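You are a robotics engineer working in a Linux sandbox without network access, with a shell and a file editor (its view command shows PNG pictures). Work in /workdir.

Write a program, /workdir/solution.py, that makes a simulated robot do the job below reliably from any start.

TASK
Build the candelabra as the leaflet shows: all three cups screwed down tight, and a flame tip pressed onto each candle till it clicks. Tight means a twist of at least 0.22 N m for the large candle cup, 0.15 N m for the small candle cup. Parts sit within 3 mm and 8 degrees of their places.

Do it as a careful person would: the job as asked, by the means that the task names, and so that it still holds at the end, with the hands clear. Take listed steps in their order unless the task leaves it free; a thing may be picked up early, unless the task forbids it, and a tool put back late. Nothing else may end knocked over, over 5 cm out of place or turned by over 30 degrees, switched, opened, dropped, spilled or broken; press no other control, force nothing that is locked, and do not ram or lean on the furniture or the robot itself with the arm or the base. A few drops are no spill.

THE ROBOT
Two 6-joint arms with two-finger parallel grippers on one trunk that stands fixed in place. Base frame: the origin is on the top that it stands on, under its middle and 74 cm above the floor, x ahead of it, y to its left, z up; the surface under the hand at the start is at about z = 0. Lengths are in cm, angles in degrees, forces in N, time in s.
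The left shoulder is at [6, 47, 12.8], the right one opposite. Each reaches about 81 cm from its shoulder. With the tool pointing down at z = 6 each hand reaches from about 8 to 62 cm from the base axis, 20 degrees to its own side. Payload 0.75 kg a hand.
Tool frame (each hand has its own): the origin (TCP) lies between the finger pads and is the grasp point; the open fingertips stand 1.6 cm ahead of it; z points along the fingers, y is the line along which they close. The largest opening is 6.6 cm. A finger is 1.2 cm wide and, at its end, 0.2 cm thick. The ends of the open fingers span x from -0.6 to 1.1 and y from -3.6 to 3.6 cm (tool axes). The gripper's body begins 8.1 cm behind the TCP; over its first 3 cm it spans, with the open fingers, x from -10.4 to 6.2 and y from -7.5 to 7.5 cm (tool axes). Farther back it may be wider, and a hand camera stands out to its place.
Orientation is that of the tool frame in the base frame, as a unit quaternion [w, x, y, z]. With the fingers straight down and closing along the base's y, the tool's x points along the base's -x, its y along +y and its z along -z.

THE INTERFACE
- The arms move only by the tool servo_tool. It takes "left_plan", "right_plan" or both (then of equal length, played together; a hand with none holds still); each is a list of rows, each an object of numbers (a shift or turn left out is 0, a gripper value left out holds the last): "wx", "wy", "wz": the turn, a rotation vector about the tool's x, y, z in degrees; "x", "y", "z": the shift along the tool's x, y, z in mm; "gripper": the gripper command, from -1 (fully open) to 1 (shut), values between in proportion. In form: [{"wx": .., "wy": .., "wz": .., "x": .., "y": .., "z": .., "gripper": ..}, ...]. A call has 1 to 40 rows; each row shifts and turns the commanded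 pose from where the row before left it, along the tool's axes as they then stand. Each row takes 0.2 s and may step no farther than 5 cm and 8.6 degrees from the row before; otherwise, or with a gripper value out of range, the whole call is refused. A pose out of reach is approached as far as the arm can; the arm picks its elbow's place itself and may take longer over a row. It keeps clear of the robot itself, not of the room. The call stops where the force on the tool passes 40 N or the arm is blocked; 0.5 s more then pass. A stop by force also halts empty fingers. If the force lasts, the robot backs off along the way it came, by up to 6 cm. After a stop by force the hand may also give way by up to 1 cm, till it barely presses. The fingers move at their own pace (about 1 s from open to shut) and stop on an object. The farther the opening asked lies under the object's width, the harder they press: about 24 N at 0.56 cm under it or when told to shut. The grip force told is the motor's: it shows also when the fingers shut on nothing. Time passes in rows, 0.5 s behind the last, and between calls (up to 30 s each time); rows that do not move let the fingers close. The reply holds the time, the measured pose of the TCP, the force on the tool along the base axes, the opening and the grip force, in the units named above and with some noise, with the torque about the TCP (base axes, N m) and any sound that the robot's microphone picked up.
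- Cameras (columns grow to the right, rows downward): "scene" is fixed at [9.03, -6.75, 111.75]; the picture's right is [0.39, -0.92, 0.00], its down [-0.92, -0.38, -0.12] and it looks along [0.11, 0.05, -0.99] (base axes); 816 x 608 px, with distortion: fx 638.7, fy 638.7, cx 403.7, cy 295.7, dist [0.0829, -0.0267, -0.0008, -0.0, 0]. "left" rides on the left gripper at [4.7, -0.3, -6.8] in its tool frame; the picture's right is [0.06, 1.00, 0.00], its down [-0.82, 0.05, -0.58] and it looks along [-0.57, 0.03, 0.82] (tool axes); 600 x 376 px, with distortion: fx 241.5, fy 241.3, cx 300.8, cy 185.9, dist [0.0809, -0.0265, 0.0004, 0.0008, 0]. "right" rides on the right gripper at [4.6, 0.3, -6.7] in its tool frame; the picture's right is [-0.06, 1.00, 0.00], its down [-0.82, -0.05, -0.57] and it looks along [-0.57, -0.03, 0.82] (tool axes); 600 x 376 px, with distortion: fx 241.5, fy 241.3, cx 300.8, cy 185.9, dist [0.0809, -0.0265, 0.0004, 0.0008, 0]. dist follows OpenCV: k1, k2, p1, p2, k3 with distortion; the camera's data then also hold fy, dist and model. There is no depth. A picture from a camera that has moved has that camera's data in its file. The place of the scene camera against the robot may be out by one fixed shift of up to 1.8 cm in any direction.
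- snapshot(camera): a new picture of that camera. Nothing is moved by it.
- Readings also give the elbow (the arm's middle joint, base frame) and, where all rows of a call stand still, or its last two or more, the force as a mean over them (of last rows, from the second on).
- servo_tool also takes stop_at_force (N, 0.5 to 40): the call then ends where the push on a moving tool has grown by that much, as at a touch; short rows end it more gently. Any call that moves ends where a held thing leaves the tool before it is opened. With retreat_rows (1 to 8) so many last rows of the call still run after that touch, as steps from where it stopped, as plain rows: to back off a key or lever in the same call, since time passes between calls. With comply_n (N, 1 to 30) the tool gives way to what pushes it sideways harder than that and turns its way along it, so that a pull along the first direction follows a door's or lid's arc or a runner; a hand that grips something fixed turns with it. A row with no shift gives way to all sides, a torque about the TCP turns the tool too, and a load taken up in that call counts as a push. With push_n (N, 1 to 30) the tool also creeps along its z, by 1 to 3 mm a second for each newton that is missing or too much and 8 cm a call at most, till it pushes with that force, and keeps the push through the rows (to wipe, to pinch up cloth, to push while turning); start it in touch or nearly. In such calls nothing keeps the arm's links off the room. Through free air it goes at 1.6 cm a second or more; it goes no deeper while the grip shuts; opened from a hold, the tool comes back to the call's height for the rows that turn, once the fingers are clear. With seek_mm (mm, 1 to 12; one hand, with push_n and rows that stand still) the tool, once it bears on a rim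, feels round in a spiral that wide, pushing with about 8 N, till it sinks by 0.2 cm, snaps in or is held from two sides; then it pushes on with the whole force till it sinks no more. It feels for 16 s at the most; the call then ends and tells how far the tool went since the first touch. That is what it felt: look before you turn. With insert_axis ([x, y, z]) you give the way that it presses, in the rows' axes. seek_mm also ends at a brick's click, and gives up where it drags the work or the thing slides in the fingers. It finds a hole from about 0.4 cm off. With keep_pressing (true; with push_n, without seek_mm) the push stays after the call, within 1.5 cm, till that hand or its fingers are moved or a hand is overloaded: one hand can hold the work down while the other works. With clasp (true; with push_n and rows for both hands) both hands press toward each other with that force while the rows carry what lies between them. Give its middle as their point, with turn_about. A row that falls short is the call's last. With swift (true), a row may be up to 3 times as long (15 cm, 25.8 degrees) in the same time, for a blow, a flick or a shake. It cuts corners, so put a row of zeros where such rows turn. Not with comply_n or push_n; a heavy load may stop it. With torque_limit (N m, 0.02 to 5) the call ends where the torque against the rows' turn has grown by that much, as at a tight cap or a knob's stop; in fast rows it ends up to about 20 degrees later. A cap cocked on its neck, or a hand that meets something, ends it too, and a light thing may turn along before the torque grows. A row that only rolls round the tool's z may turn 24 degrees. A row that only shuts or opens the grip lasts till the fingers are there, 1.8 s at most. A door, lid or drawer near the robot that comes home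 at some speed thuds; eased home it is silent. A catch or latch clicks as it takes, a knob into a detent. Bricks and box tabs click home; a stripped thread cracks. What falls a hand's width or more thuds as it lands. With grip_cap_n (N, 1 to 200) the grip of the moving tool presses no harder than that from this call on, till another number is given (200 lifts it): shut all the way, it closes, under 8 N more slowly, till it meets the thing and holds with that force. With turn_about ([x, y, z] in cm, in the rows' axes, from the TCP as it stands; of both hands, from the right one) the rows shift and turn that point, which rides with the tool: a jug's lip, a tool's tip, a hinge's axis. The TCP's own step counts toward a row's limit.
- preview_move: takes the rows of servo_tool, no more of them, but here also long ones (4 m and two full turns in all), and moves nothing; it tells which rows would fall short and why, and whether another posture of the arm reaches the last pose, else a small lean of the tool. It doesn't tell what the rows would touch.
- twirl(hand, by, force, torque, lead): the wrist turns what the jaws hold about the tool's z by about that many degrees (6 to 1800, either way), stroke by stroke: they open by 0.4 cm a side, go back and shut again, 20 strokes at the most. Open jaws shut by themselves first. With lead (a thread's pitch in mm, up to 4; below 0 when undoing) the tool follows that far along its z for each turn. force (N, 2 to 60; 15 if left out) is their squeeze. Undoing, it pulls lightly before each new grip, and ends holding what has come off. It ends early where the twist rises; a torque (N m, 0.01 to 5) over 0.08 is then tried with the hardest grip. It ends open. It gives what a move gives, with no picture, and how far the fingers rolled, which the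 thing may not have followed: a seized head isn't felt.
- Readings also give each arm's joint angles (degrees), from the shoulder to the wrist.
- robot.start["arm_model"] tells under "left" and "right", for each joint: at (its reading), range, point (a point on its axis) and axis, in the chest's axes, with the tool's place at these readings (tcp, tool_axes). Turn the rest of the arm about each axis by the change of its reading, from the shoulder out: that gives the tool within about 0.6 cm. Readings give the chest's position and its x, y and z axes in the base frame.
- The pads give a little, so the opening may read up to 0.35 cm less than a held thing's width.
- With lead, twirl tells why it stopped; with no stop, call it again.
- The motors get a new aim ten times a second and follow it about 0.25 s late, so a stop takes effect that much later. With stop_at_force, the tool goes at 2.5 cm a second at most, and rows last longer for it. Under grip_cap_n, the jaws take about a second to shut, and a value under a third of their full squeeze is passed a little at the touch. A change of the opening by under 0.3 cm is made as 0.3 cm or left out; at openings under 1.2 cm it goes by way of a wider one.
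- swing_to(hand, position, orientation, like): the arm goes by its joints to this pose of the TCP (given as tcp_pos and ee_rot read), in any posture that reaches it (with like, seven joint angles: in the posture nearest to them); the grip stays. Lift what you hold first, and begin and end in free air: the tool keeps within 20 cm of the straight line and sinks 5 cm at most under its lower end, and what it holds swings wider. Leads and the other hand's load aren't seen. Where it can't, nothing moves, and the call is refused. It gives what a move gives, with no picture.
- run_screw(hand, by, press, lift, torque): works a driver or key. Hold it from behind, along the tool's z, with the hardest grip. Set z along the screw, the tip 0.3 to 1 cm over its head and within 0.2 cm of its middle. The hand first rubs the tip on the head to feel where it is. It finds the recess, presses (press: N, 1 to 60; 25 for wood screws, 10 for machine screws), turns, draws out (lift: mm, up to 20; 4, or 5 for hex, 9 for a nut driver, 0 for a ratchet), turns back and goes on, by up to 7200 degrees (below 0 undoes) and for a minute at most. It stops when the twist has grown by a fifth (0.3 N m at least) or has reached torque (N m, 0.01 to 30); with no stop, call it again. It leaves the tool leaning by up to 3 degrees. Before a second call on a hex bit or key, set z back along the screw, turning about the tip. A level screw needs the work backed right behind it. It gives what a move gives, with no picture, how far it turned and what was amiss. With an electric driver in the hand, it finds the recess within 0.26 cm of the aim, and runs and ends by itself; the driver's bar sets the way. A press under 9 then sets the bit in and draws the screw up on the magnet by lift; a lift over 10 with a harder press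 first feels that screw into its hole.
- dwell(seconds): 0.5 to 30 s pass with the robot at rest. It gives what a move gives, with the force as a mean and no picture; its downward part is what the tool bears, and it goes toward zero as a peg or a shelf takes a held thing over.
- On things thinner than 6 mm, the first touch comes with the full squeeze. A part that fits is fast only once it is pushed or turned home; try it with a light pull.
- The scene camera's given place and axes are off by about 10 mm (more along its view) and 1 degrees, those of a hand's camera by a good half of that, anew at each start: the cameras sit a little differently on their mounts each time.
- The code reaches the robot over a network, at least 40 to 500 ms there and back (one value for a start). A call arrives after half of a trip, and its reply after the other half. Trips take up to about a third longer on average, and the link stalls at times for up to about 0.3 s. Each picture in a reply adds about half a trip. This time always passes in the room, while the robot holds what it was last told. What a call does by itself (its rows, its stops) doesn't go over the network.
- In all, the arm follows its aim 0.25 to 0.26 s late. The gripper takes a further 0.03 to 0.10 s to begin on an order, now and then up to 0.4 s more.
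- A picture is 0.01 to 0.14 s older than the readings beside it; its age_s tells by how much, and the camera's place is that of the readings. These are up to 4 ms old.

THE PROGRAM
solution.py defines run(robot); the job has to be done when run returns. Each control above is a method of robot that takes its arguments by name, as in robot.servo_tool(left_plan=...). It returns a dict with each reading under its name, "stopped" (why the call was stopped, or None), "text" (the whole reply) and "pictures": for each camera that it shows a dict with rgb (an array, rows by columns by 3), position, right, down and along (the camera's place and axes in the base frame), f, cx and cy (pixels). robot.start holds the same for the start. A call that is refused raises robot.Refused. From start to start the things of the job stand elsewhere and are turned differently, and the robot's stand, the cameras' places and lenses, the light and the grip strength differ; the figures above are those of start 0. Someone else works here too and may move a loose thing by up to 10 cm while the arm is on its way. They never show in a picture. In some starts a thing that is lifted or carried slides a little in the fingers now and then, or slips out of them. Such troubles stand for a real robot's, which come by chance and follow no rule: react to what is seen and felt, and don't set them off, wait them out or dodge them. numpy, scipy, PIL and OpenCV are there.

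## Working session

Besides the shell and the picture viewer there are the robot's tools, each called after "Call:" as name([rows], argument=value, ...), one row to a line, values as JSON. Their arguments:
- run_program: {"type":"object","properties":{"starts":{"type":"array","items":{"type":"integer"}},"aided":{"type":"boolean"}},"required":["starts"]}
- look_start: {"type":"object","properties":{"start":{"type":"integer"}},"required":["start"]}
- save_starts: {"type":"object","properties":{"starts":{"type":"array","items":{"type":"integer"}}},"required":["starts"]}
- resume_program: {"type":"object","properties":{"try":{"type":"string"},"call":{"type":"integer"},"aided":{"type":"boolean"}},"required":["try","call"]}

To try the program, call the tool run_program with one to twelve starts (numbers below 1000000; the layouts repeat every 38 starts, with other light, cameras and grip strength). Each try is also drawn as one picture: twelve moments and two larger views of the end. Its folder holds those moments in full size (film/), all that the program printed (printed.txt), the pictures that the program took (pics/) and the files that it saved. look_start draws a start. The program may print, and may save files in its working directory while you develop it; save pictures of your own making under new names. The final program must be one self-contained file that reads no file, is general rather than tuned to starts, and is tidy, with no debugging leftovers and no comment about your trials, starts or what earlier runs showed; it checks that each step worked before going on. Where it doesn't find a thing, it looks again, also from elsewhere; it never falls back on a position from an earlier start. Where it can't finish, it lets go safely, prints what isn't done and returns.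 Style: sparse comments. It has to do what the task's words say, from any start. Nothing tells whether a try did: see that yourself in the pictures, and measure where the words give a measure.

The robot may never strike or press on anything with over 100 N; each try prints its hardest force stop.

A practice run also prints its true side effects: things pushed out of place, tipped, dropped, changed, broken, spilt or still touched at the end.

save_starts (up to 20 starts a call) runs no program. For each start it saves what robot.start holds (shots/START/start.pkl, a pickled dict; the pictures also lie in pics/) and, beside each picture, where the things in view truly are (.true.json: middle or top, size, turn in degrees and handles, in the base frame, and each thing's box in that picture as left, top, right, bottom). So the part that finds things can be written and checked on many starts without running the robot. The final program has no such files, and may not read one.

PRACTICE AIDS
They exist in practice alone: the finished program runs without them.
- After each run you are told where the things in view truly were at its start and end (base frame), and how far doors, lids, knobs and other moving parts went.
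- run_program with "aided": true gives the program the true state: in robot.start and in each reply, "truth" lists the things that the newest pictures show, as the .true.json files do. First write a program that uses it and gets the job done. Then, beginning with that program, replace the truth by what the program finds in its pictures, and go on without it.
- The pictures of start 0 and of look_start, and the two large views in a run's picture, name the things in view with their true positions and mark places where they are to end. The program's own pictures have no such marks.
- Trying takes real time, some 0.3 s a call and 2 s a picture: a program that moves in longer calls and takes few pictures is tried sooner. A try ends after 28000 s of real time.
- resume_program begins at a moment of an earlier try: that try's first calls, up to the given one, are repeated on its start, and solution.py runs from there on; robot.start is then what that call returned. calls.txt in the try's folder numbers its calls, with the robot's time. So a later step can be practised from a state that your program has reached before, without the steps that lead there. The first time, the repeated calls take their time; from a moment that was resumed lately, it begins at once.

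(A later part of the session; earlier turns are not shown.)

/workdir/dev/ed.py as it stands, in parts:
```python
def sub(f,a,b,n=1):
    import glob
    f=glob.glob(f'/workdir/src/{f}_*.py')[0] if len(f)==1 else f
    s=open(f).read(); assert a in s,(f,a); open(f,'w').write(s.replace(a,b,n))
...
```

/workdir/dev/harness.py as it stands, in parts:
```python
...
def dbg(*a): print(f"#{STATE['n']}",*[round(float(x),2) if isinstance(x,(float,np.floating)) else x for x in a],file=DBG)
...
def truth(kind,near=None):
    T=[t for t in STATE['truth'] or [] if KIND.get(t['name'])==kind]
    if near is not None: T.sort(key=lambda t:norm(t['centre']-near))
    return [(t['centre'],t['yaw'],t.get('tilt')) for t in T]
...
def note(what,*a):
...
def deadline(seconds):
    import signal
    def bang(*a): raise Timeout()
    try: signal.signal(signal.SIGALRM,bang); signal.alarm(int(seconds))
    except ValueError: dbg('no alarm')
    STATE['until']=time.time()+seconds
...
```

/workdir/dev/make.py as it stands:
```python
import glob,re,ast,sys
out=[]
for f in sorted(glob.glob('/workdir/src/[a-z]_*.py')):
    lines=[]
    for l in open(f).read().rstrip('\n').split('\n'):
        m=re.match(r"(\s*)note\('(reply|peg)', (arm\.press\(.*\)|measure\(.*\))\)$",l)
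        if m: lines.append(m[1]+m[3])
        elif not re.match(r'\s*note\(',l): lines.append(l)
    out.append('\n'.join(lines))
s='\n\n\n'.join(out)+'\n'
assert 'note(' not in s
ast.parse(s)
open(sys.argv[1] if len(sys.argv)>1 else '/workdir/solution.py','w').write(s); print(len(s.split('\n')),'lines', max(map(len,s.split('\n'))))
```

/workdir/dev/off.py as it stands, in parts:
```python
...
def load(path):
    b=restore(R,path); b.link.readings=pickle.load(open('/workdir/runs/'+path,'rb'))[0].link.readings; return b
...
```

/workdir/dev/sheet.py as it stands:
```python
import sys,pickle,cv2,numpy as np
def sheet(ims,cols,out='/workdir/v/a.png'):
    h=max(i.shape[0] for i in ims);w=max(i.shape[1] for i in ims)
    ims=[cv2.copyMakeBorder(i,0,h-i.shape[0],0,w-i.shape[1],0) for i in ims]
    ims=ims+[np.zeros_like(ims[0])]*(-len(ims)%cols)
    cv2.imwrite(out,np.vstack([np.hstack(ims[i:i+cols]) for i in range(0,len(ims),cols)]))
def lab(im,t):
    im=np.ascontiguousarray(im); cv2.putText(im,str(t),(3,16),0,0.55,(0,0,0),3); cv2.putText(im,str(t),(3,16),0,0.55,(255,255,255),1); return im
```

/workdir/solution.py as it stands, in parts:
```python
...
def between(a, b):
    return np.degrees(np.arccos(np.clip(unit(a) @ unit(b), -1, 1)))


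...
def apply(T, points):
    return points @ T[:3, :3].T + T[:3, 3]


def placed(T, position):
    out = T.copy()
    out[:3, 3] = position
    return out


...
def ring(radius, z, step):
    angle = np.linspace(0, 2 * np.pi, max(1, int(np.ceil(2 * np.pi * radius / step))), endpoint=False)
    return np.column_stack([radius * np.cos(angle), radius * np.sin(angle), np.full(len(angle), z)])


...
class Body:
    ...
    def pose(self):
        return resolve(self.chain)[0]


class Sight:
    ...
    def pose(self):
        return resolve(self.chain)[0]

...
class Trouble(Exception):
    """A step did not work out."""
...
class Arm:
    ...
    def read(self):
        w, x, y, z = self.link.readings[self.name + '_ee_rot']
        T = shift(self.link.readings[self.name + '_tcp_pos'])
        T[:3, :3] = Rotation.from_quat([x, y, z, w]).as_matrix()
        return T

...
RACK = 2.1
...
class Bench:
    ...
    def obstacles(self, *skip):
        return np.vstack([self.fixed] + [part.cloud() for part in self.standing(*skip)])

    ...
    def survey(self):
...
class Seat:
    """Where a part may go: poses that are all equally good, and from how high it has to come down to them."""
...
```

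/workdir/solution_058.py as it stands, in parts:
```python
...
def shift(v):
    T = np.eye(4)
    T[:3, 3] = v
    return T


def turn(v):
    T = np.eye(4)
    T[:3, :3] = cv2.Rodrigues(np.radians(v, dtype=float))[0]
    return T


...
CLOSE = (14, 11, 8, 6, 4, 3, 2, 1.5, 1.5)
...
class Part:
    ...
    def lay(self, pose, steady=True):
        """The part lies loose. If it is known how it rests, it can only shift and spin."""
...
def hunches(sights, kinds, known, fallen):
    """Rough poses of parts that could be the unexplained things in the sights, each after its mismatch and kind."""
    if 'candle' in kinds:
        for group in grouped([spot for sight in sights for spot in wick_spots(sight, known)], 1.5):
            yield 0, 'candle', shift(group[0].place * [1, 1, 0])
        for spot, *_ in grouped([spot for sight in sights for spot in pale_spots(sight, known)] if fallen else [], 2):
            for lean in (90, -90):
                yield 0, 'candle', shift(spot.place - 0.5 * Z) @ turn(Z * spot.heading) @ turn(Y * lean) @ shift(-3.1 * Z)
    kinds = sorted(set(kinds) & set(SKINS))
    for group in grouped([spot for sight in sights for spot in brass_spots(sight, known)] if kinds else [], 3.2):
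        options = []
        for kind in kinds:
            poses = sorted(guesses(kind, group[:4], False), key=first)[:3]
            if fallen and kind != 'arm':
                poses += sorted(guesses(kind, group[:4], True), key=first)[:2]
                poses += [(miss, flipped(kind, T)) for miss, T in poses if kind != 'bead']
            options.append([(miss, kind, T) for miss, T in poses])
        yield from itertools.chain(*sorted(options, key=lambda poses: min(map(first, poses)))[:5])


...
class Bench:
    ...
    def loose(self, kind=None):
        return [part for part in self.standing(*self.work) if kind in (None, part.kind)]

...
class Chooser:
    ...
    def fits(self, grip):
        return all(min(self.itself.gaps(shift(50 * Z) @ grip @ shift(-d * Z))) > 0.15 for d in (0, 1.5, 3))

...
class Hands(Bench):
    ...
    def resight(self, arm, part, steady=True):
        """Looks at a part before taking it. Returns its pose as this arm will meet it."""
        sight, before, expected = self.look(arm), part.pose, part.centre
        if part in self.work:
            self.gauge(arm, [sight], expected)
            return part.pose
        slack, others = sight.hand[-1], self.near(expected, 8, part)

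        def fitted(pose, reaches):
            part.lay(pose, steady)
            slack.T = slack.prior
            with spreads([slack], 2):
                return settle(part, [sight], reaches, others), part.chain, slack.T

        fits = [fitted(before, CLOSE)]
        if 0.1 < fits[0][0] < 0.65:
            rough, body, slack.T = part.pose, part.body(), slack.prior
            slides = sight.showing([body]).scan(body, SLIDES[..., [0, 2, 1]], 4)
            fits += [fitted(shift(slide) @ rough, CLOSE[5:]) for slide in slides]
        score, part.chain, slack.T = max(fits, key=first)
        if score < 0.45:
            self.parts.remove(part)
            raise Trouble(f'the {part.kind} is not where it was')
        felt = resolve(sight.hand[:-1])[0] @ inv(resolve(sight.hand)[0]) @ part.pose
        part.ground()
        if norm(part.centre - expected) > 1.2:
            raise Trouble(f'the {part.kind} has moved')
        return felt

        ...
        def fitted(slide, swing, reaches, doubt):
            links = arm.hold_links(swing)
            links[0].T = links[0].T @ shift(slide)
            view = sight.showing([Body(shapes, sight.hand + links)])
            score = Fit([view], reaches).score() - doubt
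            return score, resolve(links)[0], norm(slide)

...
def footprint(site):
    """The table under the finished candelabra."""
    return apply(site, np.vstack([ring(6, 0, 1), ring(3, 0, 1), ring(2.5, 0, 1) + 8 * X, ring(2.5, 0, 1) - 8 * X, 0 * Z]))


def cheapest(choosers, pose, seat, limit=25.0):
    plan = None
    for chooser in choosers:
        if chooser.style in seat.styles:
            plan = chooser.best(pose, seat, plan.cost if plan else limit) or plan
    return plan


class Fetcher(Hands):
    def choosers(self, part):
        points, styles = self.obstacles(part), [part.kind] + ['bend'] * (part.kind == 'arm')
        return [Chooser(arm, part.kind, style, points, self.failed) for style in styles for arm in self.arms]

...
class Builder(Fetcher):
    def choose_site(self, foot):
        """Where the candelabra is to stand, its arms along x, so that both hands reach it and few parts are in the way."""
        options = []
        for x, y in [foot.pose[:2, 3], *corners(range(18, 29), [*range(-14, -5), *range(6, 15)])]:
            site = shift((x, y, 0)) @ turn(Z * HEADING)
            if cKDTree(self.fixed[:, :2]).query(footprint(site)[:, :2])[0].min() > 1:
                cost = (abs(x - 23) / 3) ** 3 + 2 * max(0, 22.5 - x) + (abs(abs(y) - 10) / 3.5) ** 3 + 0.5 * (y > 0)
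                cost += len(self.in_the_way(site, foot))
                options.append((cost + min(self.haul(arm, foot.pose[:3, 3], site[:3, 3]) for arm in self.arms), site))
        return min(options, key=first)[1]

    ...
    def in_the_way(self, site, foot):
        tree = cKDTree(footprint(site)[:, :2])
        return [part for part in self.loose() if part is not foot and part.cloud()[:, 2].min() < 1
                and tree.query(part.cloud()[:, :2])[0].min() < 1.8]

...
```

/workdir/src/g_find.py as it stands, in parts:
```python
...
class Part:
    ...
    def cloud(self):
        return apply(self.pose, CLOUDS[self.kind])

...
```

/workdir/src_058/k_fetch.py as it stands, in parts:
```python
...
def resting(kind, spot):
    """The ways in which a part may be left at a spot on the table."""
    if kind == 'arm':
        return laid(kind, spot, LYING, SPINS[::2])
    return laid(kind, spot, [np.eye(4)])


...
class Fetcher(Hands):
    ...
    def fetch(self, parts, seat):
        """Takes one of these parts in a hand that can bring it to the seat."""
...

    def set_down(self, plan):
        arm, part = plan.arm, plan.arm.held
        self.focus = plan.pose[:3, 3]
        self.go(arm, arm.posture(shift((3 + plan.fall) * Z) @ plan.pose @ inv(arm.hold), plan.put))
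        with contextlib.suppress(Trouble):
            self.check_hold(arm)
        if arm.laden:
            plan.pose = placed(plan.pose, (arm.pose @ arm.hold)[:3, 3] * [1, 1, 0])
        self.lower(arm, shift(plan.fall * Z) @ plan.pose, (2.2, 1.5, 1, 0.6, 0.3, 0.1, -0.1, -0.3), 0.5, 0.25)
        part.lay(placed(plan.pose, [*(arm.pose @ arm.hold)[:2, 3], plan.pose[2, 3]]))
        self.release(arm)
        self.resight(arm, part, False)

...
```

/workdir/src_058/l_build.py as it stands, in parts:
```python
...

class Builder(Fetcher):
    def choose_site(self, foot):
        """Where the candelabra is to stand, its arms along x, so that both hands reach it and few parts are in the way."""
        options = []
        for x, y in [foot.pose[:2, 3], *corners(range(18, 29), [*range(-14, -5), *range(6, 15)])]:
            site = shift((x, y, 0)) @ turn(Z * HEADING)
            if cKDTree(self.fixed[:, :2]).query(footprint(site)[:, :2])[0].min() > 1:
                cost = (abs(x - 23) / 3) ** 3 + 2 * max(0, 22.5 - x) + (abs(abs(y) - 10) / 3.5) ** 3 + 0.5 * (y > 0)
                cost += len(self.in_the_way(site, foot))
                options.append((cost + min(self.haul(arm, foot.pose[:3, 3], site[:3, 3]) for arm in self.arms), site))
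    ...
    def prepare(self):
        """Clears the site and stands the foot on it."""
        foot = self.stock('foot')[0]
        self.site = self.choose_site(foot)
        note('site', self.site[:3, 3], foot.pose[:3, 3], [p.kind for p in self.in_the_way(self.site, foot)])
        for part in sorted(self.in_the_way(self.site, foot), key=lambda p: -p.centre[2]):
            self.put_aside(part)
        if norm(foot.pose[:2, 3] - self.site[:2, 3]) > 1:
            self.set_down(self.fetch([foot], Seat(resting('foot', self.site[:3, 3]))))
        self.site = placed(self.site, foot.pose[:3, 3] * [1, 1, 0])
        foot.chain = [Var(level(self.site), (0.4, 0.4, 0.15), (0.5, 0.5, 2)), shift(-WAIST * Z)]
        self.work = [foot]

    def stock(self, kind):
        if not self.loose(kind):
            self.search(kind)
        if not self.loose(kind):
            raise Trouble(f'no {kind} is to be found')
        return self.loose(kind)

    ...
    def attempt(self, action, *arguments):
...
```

```bash
cd /workdir; cat dev/ed.py; tail -32 dev/harness.py | head -20; cat dev/core.py
python3 - <<'E'
import re
p='src/k_fetch.py'; s=open(p).read()
s=s.replace("""        if arm.laden:
            plan.pose = placed(plan.pose, (arm.pose @ arm.hold)[:3, 3] * [1, 1, 0])
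""","""        if arm.laden:
            beneath = placed(plan.pose, (arm.pose @ arm.hold)[:3, 3] * [1, 1, 0])
            note('beneath', beneath[:3, 3], self.leeway(beneath), plan.pose[:3, 3], self.leeway(plan.pose))
            plan.pose = max(beneath, plan.pose, key=lambda T: min(self.leeway(T), 2))
""")
s=s.replace("""    def set_down(self, plan):
""","""    def leeway(self, pose):
        \"\"\"How far the rim of the foot, stood there, is from the things round it.\"\"\"
        return norm((self.obstacles() - pose[:3, 3])[:, :2], axis=1).min() - 6

    def set_down(self, plan):
""")
open(p,'w').write(s)
p='src/l_build.py'; s=open(p).read()
s=s.replace("""        foot = self.stock('foot')[0]
        self.site = self.choose_site(foot)
""","""        foot = self.stock('foot')[0]
        if propped(foot):
            rim = apply(foot.pose, ring(5, 0, 0.5))
            self.fixed = np.vstack([self.fixed, rim[rim[:, 2] > np.quantile(rim[:, 2], 0.85)] * [1, 1, 0] + RACK * Z])
        self.site = self.choose_site(foot)
""")
s=s.replace("""        if norm(foot.pose[:2, 3] - self.site[:2, 3]) > 1:
            self.set_down(self.fetch([foot], Seat(resting('foot', self.site[:3, 3]))))
""","""        if propped(foot) or norm(foot.pose[:2, 3] - self.site[:2, 3]) > 1:
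            self.set_down(self.fetch([foot], Seat(resting('foot', self.site[:3, 3]))))
        if propped(foot):
            raise Trouble('the foot does not stand level')
""")
s=s.replace("""class Builder(Fetcher):
""","""def propped(foot):
    \"\"\"Whether the foot leans, with its rim on something.\"\"\"
    return 4 < between(foot.pose[:3, 2], Z) < 30


class Builder(Fetcher):
""")
open(p,'w').write(s)
E
cat > dev/prep.py <<'E'
import sys,os; sys.path.insert(0,'/workdir/dev')
import harness
from harness import *
def run(robot):
    harness.deadline(420)
    try:
        b=Builder(robot); b.survey(); harness.note('checkpoint',b,'survey')
        b.attempt(b.prepare); harness.note('checkpoint',b,'step'); dbg('site',b.site[:3,3],truth('foot'))
    except (Exception,harness.Timeout): harness.dbg(harness.traceback.format_exc()); print('crashed')
E
cp dev/prep.py solution.py; python3 -c "import solution"
```

```text
def sub(f,a,b,n=1):
    import glob
    f=glob.glob(f'/workdir/src/{f}_*.py')[0] if len(f)==1 else f
    s=open(f).read(); assert a in s,(f,a); open(f,'w').write(s.replace(a,b,n))
def cut(f,a,b,new):
    import glob
    f=glob.glob(f'/workdir/src/{f}_*.py')[0] if len(f)==1 else f
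    s=open(f).read(); i=s.index(a); j=s.index(b,i+1) if b else len(s); open(f,'w').write(s[:i]+new+s[j:])
    b.__dict__.setdefault('failed',[]); b.__dict__.setdefault('bulk',b.fixed[b.fixed[:,2]>RACK])
    for p in b.parts: p.__dict__.setdefault('fast',False); p.__dict__.setdefault('style',p.kind)
    for a in b.arms: a.__dict__.setdefault('radius',51)
    return b
_route=Space.route
def route(self,goal,*a,**k):
    t=time.process_time()
    try: return _route(self,goal,*a,**k)
    except Trouble:
        link=self.arm.link; r=link.robot; link.robot=None; pickle.dump((self,goal),open(f"route_{STATE['n']}.pkl",'wb')); link.robot=r; raise
    finally:
        if time.process_time()-t>3: dbg('slow route',time.process_time()-t)
Space.route=route
def brief(r,*more):
    dbg('REPLY',r['stopped'],{k:v for k,v in r.items() if not k.startswith(('left_','right_','chest')) and 'joints allow' not in k and k not in('text','truth','pictures','stopped')},*[(k,r[k]) for k in more])

def build(b,first=0,last=18):
    for n in range(first,last+1):
        b.attempt(b.fit,n) if n else b.attempt(b.prepare)
        checkpoint(b,str(n))
import glob,os,sys
os.environ.setdefault('OPENBLAS_NUM_THREADS','1')
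for _f in sorted(glob.glob('/workdir/src/[a-z]_*.py')):
    exec(compile(open(_f).read(),_f,'exec'),globals())
import pickle,time
from sheet import sheet,lab
np.set_printoptions(precision=2,suppress=True,linewidth=220)
def campose(pic):
    u,_,vt=np.linalg.svd(np.column_stack([pic['right'],pic['down'],pic['along']])); T=shift(pic['position']); T[:3,:3]=u@vt; return T
def readpose(st,h):
    q=st[h+'_ee_rot']; T=shift(st[h+'_tcp_pos']); T[:3,:3]=Rotation.from_quat([q[1],q[2],q[3],q[0]]).as_matrix(); return T
COL=[(255,0,0),(0,255,0),(255,0,255),(255,255,0),(0,0,255),(255,255,255)]*9
def overlay(s,bodies=None,k=3,box=None,pad=15,gamma=1,size=None):
    bodies=[b for b in s.bodies if b.margin is None] if bodies is None else bodies
    U=[s.project(apply(b.pose,s.outline(b,None if b in s.bodies else s.bodies)[:,:3])) for b in bodies]; A=np.vstack(U+[np.zeros((0,2))]); w,h=s.size
    if box is None and not len(A): box=(0,0,w,h)
    x0,y0,x1,y1=box or (int(max(0,A[:,0].min()-pad)),int(max(0,A[:,1].min()-pad)),int(min(w,A[:,0].max()+pad)),int(min(h,A[:,1].max()+pad)))
    if size: k=size/max(x1-x0,y1-y0)
    im=cv2.resize((255*(s.rgb[y0:y1,x0:x1,::-1]/255.)**gamma).astype(np.uint8),None,fx=k,fy=k,interpolation=cv2.INTER_CUBIC)
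    for u,c in zip(U,COL):
        for x,y in ((u-[x0,y0]+.5)*k-.5): cv2.circle(im,(int(round(x)),int(round(y))),1 if k>2.2 else 0,c,-1)
    return im
KIND={'candelabra foot':'foot','vase column':'vase','column bead':'bead','arm hub':'hub','upper column':'upper column','large drip pan':'large pan','small drip pan':'small pan','battery candle':'candle','large candle cup':'large cup','small candle cup':'small cup','flame tip':'flame','candle arm':'arm'}

class Packer(pickle.Pickler):
    def persistent_id(self,o):
        if isinstance(o,Arm): return ('arm',o.name,None if o.table is None else tuple(o.table))
        if isinstance(o,list):
            for k,v in SHAPES.items():
                if v is o: return ('shape',k)
        if isinstance(o,np.ndarray) and o.ndim==3 and o.shape[0]>300:
            return ('img',cv2.imencode('.png',o)[1].tobytes()) if o.dtype==np.uint8 else ('none',)
class Unpacker(pickle.Unpickler):
    def persistent_load(self,p):
        if p[0]=='arm': return type('A',(),dict(name=p[1],table=np.array(p[2])))
        if p[0]=='shape': return SHAPES[p[1]]
        if p[0]=='img': return cv2.imdecode(np.frombuffer(p[1],np.uint8),1)
def views(pattern):
    out=[]
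    for f in sorted(glob.glob('/workdir/runs/'+pattern)):
        V=Unpacker(open(f,'rb')).load()
        for v in V: v.smooth=cv2.GaussianBlur(v.rgb.astype(np.float32),(0,0),.6); v.file=f
        out.append(V)
    return out
```

Call:
run_program(starts=[318,325,316,322], aided=true)

```text
start 318: the program ran to its end; ended at 280 s after 160 calls; force stops 0; side effects: none; picture: runs/059_start318/film.png
truly, at the start (base frame, cm): candelabra foot middle [17.0, -17.0, 9.9], turned 1.0 degrees; vase column middle [14.1, -3.0, 2.4], turned -129.0 degrees; column bead middle [19.3, -31.5, 1.0], turned -48.0 degrees; arm hub middle [14.4, 8.6, 1.4], turned 112.0 degrees; upper column middle [34.8, 8.3, 2.8], turned 10.0 degrees; large drip pan middle [31.4, -18.5, 2.6], turned -88.0 degrees; candle arm middle [42.6, 7.1, 0.7], turned -82.0 degrees; small drip pan middle [31.7, -27.0, 2.6], turned -88.0 degrees; candle arm middle [27.2, 0.8, 1.5], turned -155.0 degrees; small drip pan middle [31.1, -10.0, 2.6], turned -88.0 degrees; battery candle middle [43.5, -34.9, 3.4], turned 134.0 degrees; battery candle middle [23.4, -37.4, 3.4], turned 114.0 degrees; battery candle middle [29.5, -47.1, 3.4], turned 12.0 degrees; large candle cup middle [3.6, 30.0, 1.7], turned -69.0 degrees; small candle cup middle [35.9, -40.5, 1.7], turned -82.0 degrees; small candle cup middle [45.1, -12.7, 1.7], turned 12.0 degrees
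truly, at the end (base frame, cm): candelabra foot middle [23.3, 7.6, 10.8], turned 4.0 degrees; vase column middle [14.1, -3.0, 2.4], turned -129.0 degrees; column bead middle [19.3, -31.5, 1.0], turned -48.0 degrees; arm hub middle [9.7, 18.1, 1.4], turned 45.0 degrees; upper column middle [41.8, 18.3, 2.8], turned 73.0 degrees; large drip pan middle [31.4, -18.5, 2.6], turned -88.0 degrees; candle arm middle [42.6, 7.1, 0.7], turned -82.0 degrees; small drip pan middle [31.7, -27.0, 2.6], turned -88.0 degrees; candle arm middle [27.2, 0.8, 1.5], turned -155.0 degrees; battery candle middle [43.5, -34.9, 3.4], turned 134.0 degrees; battery candle middle [29.5, -47.1, 3.4], turned 12.0 degrees; large candle cup middle [3.6, 30.0, 1.7], turned -69.0 degrees; small candle cup middle [35.9, -40.5, 1.7], turned -82.0 degrees; small candle cup middle [45.1, -12.7, 1.7], turned 12.0 degrees; flame tip middle [20.9, 34.7, 3.7], turned -75.0 degrees; flame tip middle [22.7, 28.0, 3.7], turned -75.0 degrees

start 325: the program ran to its end; ended at 214 s after 122 calls; force stops 0; side effects: none; picture: runs/059_start325/film.png
truly, at the start (base frame, cm): candelabra foot middle [32.1, -1.6, 9.9], turned 46.0 degrees; vase column middle [11.1, 2.1, 2.4], turned -163.0 degrees; column bead middle [25.3, -34.6, 1.0], turned 78.0 degrees; arm hub middle [15.2, -6.9, 1.4], turned 32.0 degrees; upper column middle [43.7, -4.4, 2.8], turned -32.0 degrees; large drip pan middle [33.3, -25.6, 2.6], turned -87.0 degrees; candle arm middle [25.3, 34.9, 0.7], turned 134.0 degrees; small drip pan middle [33.7, -34.1, 2.6], turned -87.0 degrees; candle arm middle [55.0, 35.1, 0.7], turned -105.0 degrees; small drip pan middle [32.9, -17.1, 2.6], turned -87.0 degrees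; battery candle middle [14.8, -21.5, 3.4], turned 142.0 degrees; battery candle middle [20.8, -26.6, 3.4], turned -64.0 degrees; large candle cup middle [27.9, 15.9, 1.7], turned 168.0 degrees; small candle cup middle [54.8, -35.0, 1.7], turned 14.0 degrees; flame tip middle [34.1, 31.5, 3.7], turned -90.0 degrees; flame tip middle [34.1, 24.5, 3.7], turned -90.0 degrees
truly, at the end (base frame, cm): candelabra foot middle [22.8, -7.9, 9.9], turned 29.0 degrees; vase column middle [11.1, 2.1, 2.4], turned -163.0 degrees; column bead middle [25.3, -34.6, 1.0], turned 78.0 degrees; arm hub middle [19.8, 8.0, 1.4], turned -89.0 degrees; upper column middle [43.7, -4.4, 2.8], turned -32.0 degrees; large drip pan middle [33.3, -25.6, 2.6], turned -87.0 degrees; candle arm middle [25.3, 34.9, 0.7], turned 134.0 degrees; small drip pan middle [33.7, -34.1, 2.6], turned -87.0 degrees; candle arm middle [55.0, 35.1, 0.7], turned -105.0 degrees; small drip pan middle [32.9, -17.1, 2.6], turned -87.0 degrees; battery candle middle [14.8, -21.5, 3.4], turned 142.0 degrees; battery candle middle [20.8, -26.6, 3.4], turned -64.0 degrees; battery candle middle [45.3, -25.1, 3.4], turned -122.0 degrees; small candle cup middle [32.8, -49.8, 1.7], turned 35.0 degrees; small candle cup middle [54.8, -35.0, 1.7], turned 14.0 degrees; flame tip middle [34.1, 31.5, 3.7], turned -90.0 degrees

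start 316: the program ran to its end; ended at 282 s after 173 calls; force stops 0; side effects: none; picture: runs/059_start316/film.png
truly, at the start (base frame, cm): candelabra foot middle [10.4, -17.4, 9.9], turned 110.0 degrees; vase column middle [28.6, 2.5, 2.4], turned -13.0 degrees; column bead middle [39.4, -14.0, 1.0], turned 114.0 degrees; arm hub middle [25.2, 21.7, 1.4], turned 150.0 degrees; upper column middle [37.2, -8.8, 2.8], turned 105.0 degrees; large drip pan middle [26.8, -26.9, 2.6], turned -90.0 degrees; candle arm middle [21.3, 37.9, 0.7], turned -69.0 degrees; small drip pan middle [26.8, -35.4, 2.6], turned -90.0 degrees; candle arm middle [49.1, 22.6, 0.7], turned -95.0 degrees; small drip pan middle [26.8, -18.4, 2.6], turned -90.0 degrees; battery candle middle [41.0, 3.6, 3.4], turned 33.0 degrees; battery candle middle [29.4, -6.3, 3.4], turned -151.0 degrees; battery candle middle [50.5, -31.7, 3.4], turned 162.0 degrees; large candle cup middle [14.7, -2.7, 1.7], turned 145.0 degrees; small candle cup middle [27.8, 10.1, 1.7], turned -101.0 degrees; small candle cup middle [45.1, -3.8, 1.7], turned 26.0 degrees
truly, at the end (base frame, cm): candelabra foot middle [23.1, -6.1, 9.9], turned 94.0 degrees; vase column middle [28.6, 2.5, 2.4], turned -13.0 degrees; column bead middle [39.4, -14.0, 1.0], turned 114.0 degrees; arm hub middle [25.2, 21.7, 1.4], turned 150.0 degrees; upper column middle [37.2, -8.8, 2.8], turned 105.0 degrees; candle arm middle [21.3, 37.9, 0.7], turned -69.0 degrees; small drip pan middle [26.8, -35.4, 2.6], turned -90.0 degrees; candle arm middle [49.1, 22.6, 0.7], turned -95.0 degrees; battery candle middle [41.0, 3.6, 3.4], turned 33.0 degrees; battery candle middle [18.4, 6.5, 3.4], turned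 136.0 degrees; battery candle middle [50.5, -31.7, 3.4], turned 162.0 degrees; large candle cup middle [12.1, 0.2, 1.7], turned 9.0 degrees; small candle cup middle [27.8, 10.1, 1.7], turned -101.0 degrees; small candle cup middle [45.1, -3.8, 1.7], turned 26.0 degrees; flame tip middle [33.0, 36.5, 3.7], turned -90.0 degrees; flame tip middle [33.0, 29.5, 3.7], turned -90.0 degrees
Trouble: the large cup is not where it was.

start 322: the program ran to its end; ended at 160 s after 86 calls; force stops 0; side effects: none; picture: runs/059_start322/film.png
truly, at the start (base frame, cm): candelabra foot middle [28.2, -1.6, 9.9], turned 121.0 degrees; vase column middle [46.0, 10.9, 2.4], turned 178.0 degrees; column bead middle [10.2, -11.8, 1.0], turned -161.0 degrees; arm hub middle [23.5, 30.1, 1.4], turned 133.0 degrees; upper column middle [52.5, -32.0, 2.8], turned 100.0 degrees; large drip pan middle [35.1, -26.0, 2.6], turned -90.0 degrees; candle arm middle [10.2, 28.3, 0.7], turned -51.0 degrees; small drip pan middle [35.1, -34.5, 2.6], turned -90.0 degrees; candle arm middle [35.8, 15.7, 2.7], turned 150.0 degrees; small drip pan middle [35.1, -17.5, 2.6], turned -90.0 degrees; battery candle middle [39.0, -44.3, 3.4], turned -51.0 degrees; battery candle middle [49.5, -38.3, 3.4], turned -158.0 degrees; battery candle middle [14.3, -27.3, 3.4], turned 142.0 degrees; large candle cup middle [17.1, 12.6, 1.7], turned -109.0 degrees; small candle cup middle [18.1, -19.3, 1.7], turned -80.0 degrees; small candle cup middle [21.5, -45.1, 1.7], turned 165.0 degrees
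truly, at the end (base frame, cm): candelabra foot middle [24.6, -8.6, 9.9], turned 122.0 degrees; vase column middle [46.0, 10.9, 2.4], turned 178.0 degrees; column bead middle [10.2, -11.8, 1.0], turned -161.0 degrees; arm hub middle [23.5, 30.1, 1.4], turned 133.0 degrees; upper column middle [52.5, -32.0, 2.8], turned 100.0 degrees; large drip pan middle [35.1, -26.0, 2.6], turned -90.0 degrees; candle arm middle [10.2, 28.3, 0.7], turned -51.0 degrees; small drip pan middle [35.1, -34.5, 2.6], turned -90.0 degrees; candle arm middle [35.8, 15.7, 2.7], turned 150.0 degrees; small drip pan middle [35.1, -17.5, 2.6], turned -90.0 degrees; battery candle middle [39.0, -44.3, 3.4], turned -51.0 degrees; battery candle middle [49.5, -38.3, 3.4], turned -158.0 degrees; battery candle middle [14.3, -27.3, 3.4], turned 142.0 degrees; large candle cup middle [17.1, 12.6, 1.7], turned -109.0 degrees; small candle cup middle [18.1, -19.3, 1.7], turned -80.0 degrees; small candle cup middle [21.5, -45.1, 1.7], turned 165.0 degrees
```

```bash
cd /workdir; for n in 318 325 316 322; do echo == $n; grep -E "site|beneath|foot|CHECK|TROUB" runs/059_start$n/debug.txt | cut -c1-250; done; ls runs/059_start318
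cat > dev/t28.py <<'E'
import sys; sys.path.insert(0,'/workdir/dev')
from off import *
b=load('059_start318/ck_survey.pkl')
F=b.fixed; im=np.full((700,900,3),255,np.uint8)
px=lambda p:(int(450-p[1]*10),int(650-p[0]*10))
for p in F: cv2.circle(im,px(p),2,(0,0,0) if p[2]>RACK else (0,0,255),-1)
for part in b.parts:
    for p in part.cloud(): cv2.circle(im,px(p),1,(0,160,0),-1)
b2=load('059_start318/ck_0.pkl'); cv2.circle(im,px(b2.site[:3,3]),60,(255,0,0),1)
cv2.imwrite('/workdir/v/a.png',im)
E
python3 dev/t28.py
```

```text
== 318
#49 SURVEY missing [] [('foot', array([ 16.61, -17.23,   9.85])), ('arm', array([27.07,  0.54,  1.52])), ('arm', array([42.64,  6.7 ,  0.68]))]
#50 CHECKPOINT survey cpu 61.17 t 124.0 01:24 MB 259
#50 site [23.  8.  0.] [ 16.61 -17.23   0.  ] ['hub', 'upper column']
#123 PLAN foot [ 16.61 -17.23   9.85] right foot True cost 0.96 tilt 45.0 fall 0.0 [23.  8.  0.] [ 68. -33. 141.  10.  26. -12.] [73. 16. 89.  2. 28. -2.]
#126 resight foot 0.85 [ 16.73 -17.2    9.85] tilt 0.01 [([17.0, -17.0, 9.9], 1.0, 0)]
#130 resight foot 0.84 [ 16.68 -17.23   9.85] tilt 0.01 [([17.0, -17.0, 9.9], 1.0, 0)]
#144 hold foot [0.89 0.85 0.83 0.84 0.87 0.85 0.8 ] open 0.74 [-0.21 -0.01  0.19 -0.04 -0.45  0.04]
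#148 hold foot [0.8  0.78 0.79 0.76 0.76 0.75 0.75] open 0.74 [ 0.09  0.   -0.08 -0.08  0.2   0.08]
#148 beneath [22.86  8.37  0.  ] 0.73 [23.  8.  0.] 1.07
#159 resight foot 0.47 [23.85  8.3   9.85] tilt 0.29 [([23.3, 7.6, 10.8], 4.0, 11)]
#160 CHECKPOINT 0 cpu 67.27 t 279.8 01:27 MB 259
#160 site [23.85  8.3   0.  ] [([23.3, 7.6, 10.8], 4.0, 11)]
== 325
#49 SURVEY missing [] [('foot', array([32.21, -1.56,  9.85])), ('arm', array([25.44, 35.14,  0.68])), ('arm', array([55.45, 35.17,  0.68]))]
#50 CHECKPOINT survey cpu 66.38 t 117.4 01:24 MB 258
#50 site [23. -8.  0.] [32.21 -1.56  0.  ] ['hub']
#86 PLAN foot [32.21 -1.56  9.85] left foot True cost 0.91 tilt 45.0 fall 0.0 [23. -8.  0.] [-62.  11.  96.   2.  28.  -4.] [-71.  16.  90.  -6.  30.   7.]
#90 resight foot 0.78 [32.15 -1.43  9.84] tilt 0.02 [([32.1, -1.6, 9.9], 46.0, 0)]
#94 resight foot 0.76 [32.14 -1.37  9.85] tilt 0.0 [([32.1, -1.6, 9.9], 46.0, 0)]
#108 hold foot [0.7  0.7  0.68 0.73 0.69 0.67 0.63] open 0.74 [ 0.63 -0.01  0.87  0.    0.03 -0.  ]
#110 hold foot [0.8  0.81 0.81 0.81 0.8  0.76 0.75] open 0.74 [ 0.38  0.01  0.25  0.   -0.05 -0.  ]
#110 beneath [23.11 -7.49  0.  ] 3.14 [23. -8.  0.] 2.9
#121 resight foot 0.8 [22.83 -7.53  9.85] tilt 0.05 [([22.8, -7.9, 9.9], 29.0, 0)]
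#122 CHECKPOINT 0 cpu 71.3 t 213.9 01:26 MB 258
#122 site [22.83 -7.53  0.  ] [([22.8, -7.9, 9.9], 29.0, 0)]
== 316
#49 SURVEY missing [] [('foot', array([ 10.31, -17.76,   9.85])), ('arm', array([21.2 , 37.68,  0.68])), ('arm', array([49.26, 22.22,  0.68]))]
#50 CHECKPOINT survey cpu 79.09 t 112.6 01:24 MB 259
#50 site [23. -7.  0.] [ 10.31 -17.76   0.  ] ['candle', 'large cup']
#88 TROUBLE the large cup is not where it was | resight < take < put_aside < prepare < attempt
#94 site [23. -7.  0.] [ 10.26 -17.82   0.  ] ['large cup']
#133 PLAN foot [ 10.26 -17.82   9.85] right foot True cost 0.45 tilt 25.0 fall 0.0 [23. -7.  0.] [ 85. -26. 128.  -5.  52.  13.] [ 69.   1. 103.  -4.  51.  12.]
#136 resight foot 0.93 [ 10.47 -17.61   9.85] tilt 0.1 [([10.4, -17.4, 9.9], 110.0, 0)]
#140 resight foot 0.89 [ 10.44 -17.6    9.85] tilt 0.09 [([10.4, -17.4, 9.9], 110.0, 0)]
#154 hold foot [0.62 0.74 0.66 0.67 0.76 0.86 0.84] open 0.74 [-0.08  0.   -0.1  -0.08 -3.26  0.04]
#158 hold foot [0.87 0.86 0.84 0.77 0.8  0.83 0.81] open 0.74 [ 0.   -0.   -0.    0.04  0.07 -0.01]
#158 beneath [23.07 -6.47  0.  ] 2.08 [23. -7.  0.] 1.57
#172 resight foot 0.86 [23.22 -6.36  9.85] tilt 0.07 [([23.1, -6.1, 9.9], 94.0, 0)]
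#173 CHECKPOINT 0 cpu 90.93 t 282.1 01:27 MB 259
#173 site [23.22 -6.36  0.  ] [([23.1, -6.1, 9.9], 94.0, 0)]
== 322
#49 SURVEY missing [] [('foot', array([28.04, -1.7 ,  9.85])), ('arm', array([ 9.85, 28.26,  0.68])), ('arm', array([35.52, 15.77,  2.66]))]
#50 CHECKPOINT survey cpu 49.8 t 117.5 01:24 MB 259
#50 site [24. -9.  0.] [28.04 -1.7   0.  ] []
#50 PLAN foot [28.04 -1.7   9.85] right foot True cost 0.45 tilt 35.0 fall 0.0 [24. -9.  0.] [65.  8. 97. -5. 40. 10.] [ 67.  -7. 115.  -7.  37.  12.]
#52 resight foot 0.92 [28.06 -1.72  9.84] tilt 0.07 [([28.2, -1.6, 9.9], 121.0, 0)]
#56 resight foot 0.88 [28.11 -1.69  9.85] tilt 0.08 [([28.2, -1.6, 9.9], 121.0, 0)]
#70 hold foot [0.85 0.8  0.83 0.83 0.83 0.8  0.78] open 0.74 [ 0.02 -0.04 -0.07 -0.58 -0.45  0.4 ]
#72 hold foot [0.85 0.84 0.8  0.78 0.82 0.82 0.78] open 0.74 [ 0.06  0.01 -0.03  0.36 -0.91 -0.24]
#72 beneath [24.34 -8.71  0.  ] 3.03 [24. -9.  0.] 3.18
#85 resight foot 0.89 [24.48 -8.57  9.84] tilt 0.03 [([24.6, -8.6, 9.9], 122.0, 0)]
#86 CHECKPOINT 0 cpu 51.79 t 160.2 01:25 MB 259
#86 site [24.48 -8.57  0.  ] [([24.6, -8.6, 9.9], 122.0, 0)]
calls.txt
ck_0.pkl
ck_survey.pkl
debug.txt
film
film.png
log.pkl
n0049_found.jpg
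n0052_see_upper_column.jpg
n0056_see_upper_column.jpg
n0070_hold_upper_column.jpg
n0072_hold_upper_column.jpg
n0086_see_upper_column.jpg
n0090_see_hub.jpg
n0093_see_hub.jpg
n0107_hold_hub.jpg
n0109_hold_hub.jpg
n0123_see_hub.jpg
n0126_see_foot.jpg
n0130_see_foot.jpg
n0144_hold_foot.jpg
n0148_hold_foot.jpg
n0159_see_foot.jpg
pics
printed.txt
solution.py
```

View /workdir/v/a.png

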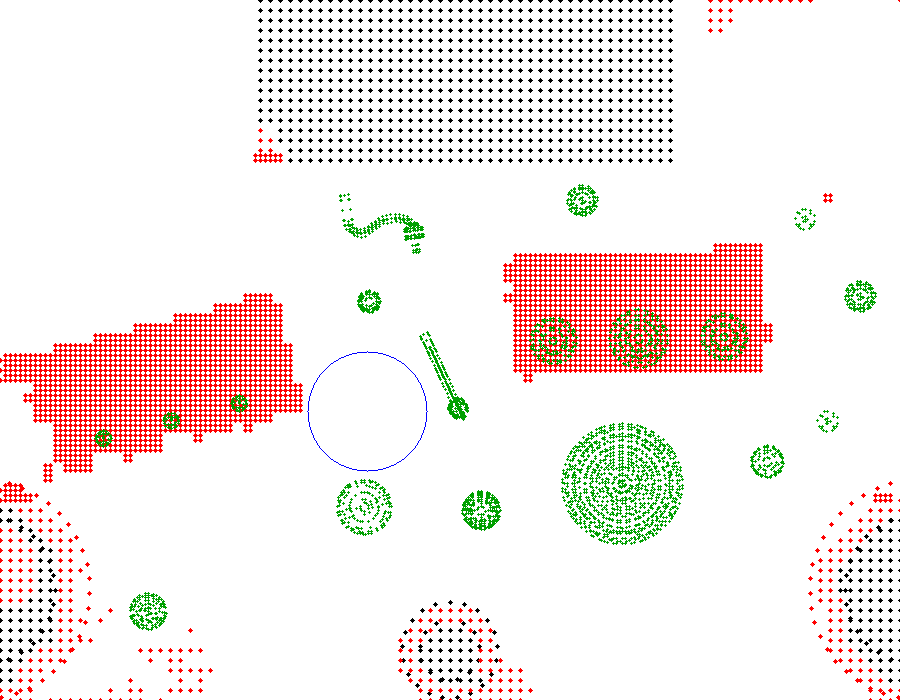

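```bash
cd /workdir; python3 - <<'E'
import sys; sys.path.insert(0,'dev')
from ed import *
sub('j',"""        score, part.chain, slack.T = max(fits, key=first)
        note('resight'""","""        if part.kind == 'foot' and not steady and fits[0][0] < 0.65:
            fits += [fitted(shift(Z) @ before @ turn(10 * axis), (25, 20, 16) + CLOSE) for axis in ring(1, 0, 0.8)]
        score, part.chain, slack.T = max(fits, key=first)
        note('fits', [round(f[0], 2) for f in fits])
        note('resight'""")
sub('l',"""            if cKDTree(self.fixed[:, :2]).query(footprint(site)[:, :2])[0].min() > 1:
""","""            if fixed.query(footprint(site)[:, :2])[0].min() > 1:
""")
sub('l',"""        options = []
        for x, y in [foot""","""        options, fixed = [], cKDTree(self.fixed[:, :2])
        for x, y in [foot""")
sub('l',"""                cost += len(self.in_the_way(site, foot))
""","""                cost += len(self.in_the_way(site, foot)) + 3 * max(0, 8.5 - fixed.query((x, y))[0])
""")
E
cat > dev/t29.py <<'E'
import sys; sys.path.insert(0,'/workdir/dev')
from off import *
import core
core.note=lambda *a:print(a[1]) if a[0]=='fits' else None
for n,h in ((318,1),(325,0),(316,1),(322,1)):
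    b=load(f'059_start{n}/ck_0.pkl'); arm=b.arms[h]; foot=b.work[0]; b.work=[]
    s=arm.last_sight; b.look=lambda a:s
    foot.lay(shift((23,8,0)) if n==318 else foot.pose)
    t=time.time()
    try: b.resight(arm,foot,False)
    except Trouble as e: print(e)
    print(n,foot.centre,between(foot.pose[:3,2],Z),foot.pose[:3,3],propped(foot),time.time()-t)
    if n==318:
        rim = apply(foot.pose, ring(5, 0, 0.5)); add=rim[rim[:, 2] > np.quantile(rim[:, 2], 0.85)] * [1, 1, 0] + RACK * Z; print(add.mean(0))
        b.fixed=np.vstack([b.fixed,add]); site=b.choose_site(foot); b.site=site; print(site[:3,3],b.in_the_way(site,foot))
        p=cheapest(b.choosers(foot),foot.pose,Seat(resting('foot',site[:3,3]))); print(p and (p.cost,p.arm.name))
E
cat > dev/t30.py <<'E'
import sys; sys.path.insert(0,'/workdir/dev')
from off import *
import core
seen=set()
old={}; exec(open('/workdir/solution_058.py').read(),old)
for f in sorted(glob.glob('/workdir/runs/*/ck_survey.pkl'))[::-1]:
    n=int(f.split('start')[1].split('/')[0])%38
    if n in seen: continue
    try:
        b=load(f.split('runs/')[1]); foot=b.loose('foot')[0]
        A=old['Builder'].choose_site(b,foot); B=b.choose_site(foot); T=cKDTree(b.fixed[:,:2])
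    except Exception as e: continue
    seen.add(n); print(n,A[:2,3],round(T.query(A[:2,3])[0]-6,1),len(b.in_the_way(A,foot)),'' if np.allclose(A,B) else ('->',B[:2,3],round(T.query(B[:2,3])[0]-6,1),len(b.in_the_way(B,foot))),flush=True)
E
(timeout 45 python3 dev/t30.py > /tmp/t30.txt 2>&1 &) ; timeout 45 python3 dev/t29.py; sleep 12; cat /tmp/t30.txt
```

```text
[np.float64(0.25), np.float64(0.5), np.float64(0.47), np.float64(0.53), np.float64(0.48), np.float64(0.72), np.float64(0.44), np.float64(0.44), np.float64(0.47), np.float64(0.22), np.float64(0.22), np.float64(0.26), np.float64(0.26)]
the foot has moved
318 [23.21  7.08 10.71] 9.59128596636633 [23.35  8.72  1.  ] True 0.3235757350921631
[23.98 13.41  2.1 ]
[23.  6.  0.] [<core.Part object at 0x7f9fa5c9fe30>]
(np.float64(0.4537553449749462), 'left')
[np.float64(0.79)]
325 [22.83 -7.53  9.85] 0.0 [22.83 -7.53  0.  ] False 0.020929813385009766
[np.float64(0.85)]
316 [23.22 -6.36  9.85] 0.0 [23.22 -6.36  0.  ] False 0.030432939529418945
[np.float64(0.91)]
322 [24.48 -8.58  9.85] 0.0 [24.48 -8.58  0.  ] False 0.023983240127563477
21 [23. -8.] 2.9 1 
18 [24. -9.] 3.2 0 
14 [23.  8.] 1.1 2 ('->', array([23.,  6.]), 3.1, 3)
12 [23. -7.] 1.6 2 ('->', array([23., 11.]), 4.0, 1)
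1 [23.  7.] 3.4 1 
5 [20.  8.] 6.0 2 
0 [ 23. -11.] 4.1 2 
33 [23.  9.] 7.6 1 
13 [ 23. -10.] 9.6 2 
9 [23. -8.] 4.5 1 
7 [23. -8.] 1.8 2 ('->', array([22., -9.]), 2.4, 2)
35 [23. -9.] 5.0 0 
8 [23.  7.] 4.3 0 
```

```bash
cd /workdir; python3 dev/make.py && cp solution.py solution_060.py && cp -r src src_060 && diff solution_058.py solution.py; python3 -c "import solution" && (python3 -m pyflakes solution.py 2>/dev/null | head)
```

```text
2439 lines 135
1723a1724,1725
>         if part.kind == 'foot' and not steady and fits[0][0] < 0.65:
>             fits += [fitted(shift(Z) @ before @ turn(10 * axis), (25, 20, 16) + CLOSE) for axis in ring(1, 0, 0.8)]
1979a1982,1985
>     def leeway(self, pose):
>         """How far the rim of the foot, stood there, is from the things round it."""
>         return norm((self.obstacles() - pose[:3, 3])[:, :2], axis=1).min() - 6
> 
1987c1993,1994
<             plan.pose = placed(plan.pose, (arm.pose @ arm.hold)[:3, 3] * [1, 1, 0])
---
>             beneath = placed(plan.pose, (arm.pose @ arm.hold)[:3, 3] * [1, 1, 0])
>             plan.pose = max(beneath, plan.pose, key=lambda T: min(self.leeway(T), 2))
2061a2069,2073
> def propped(foot):
>     """Whether the foot leans, with its rim on something."""
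>     return 4 < between(foot.pose[:3, 2], Z) < 30
> 
> 
2065c2077
<         options = []
---
>         options, fixed = [], cKDTree(self.fixed[:, :2])
2068c2080
<             if cKDTree(self.fixed[:, :2]).query(footprint(site)[:, :2])[0].min() > 1:
---
>             if fixed.query(footprint(site)[:, :2])[0].min() > 1:
2070c2082
<                 cost += len(self.in_the_way(site, foot))
---
>                 cost += len(self.in_the_way(site, foot)) + 3 * max(0, 8.5 - fixed.query((x, y))[0])
2087a2100,2102
>         if propped(foot):
>             rim = apply(foot.pose, ring(5, 0, 0.5))
>             self.fixed = np.vstack([self.fixed, rim[rim[:, 2] > np.quantile(rim[:, 2], 0.85)] * [1, 1, 0] + RACK * Z])
2091c2106
<         if norm(foot.pose[:2, 3] - self.site[:2, 3]) > 1:
---
>         if propped(foot) or norm(foot.pose[:2, 3] - self.site[:2, 3]) > 1:
2092a2108,2109
>         if propped(foot):
>             raise Trouble('the foot does not stand level')
```

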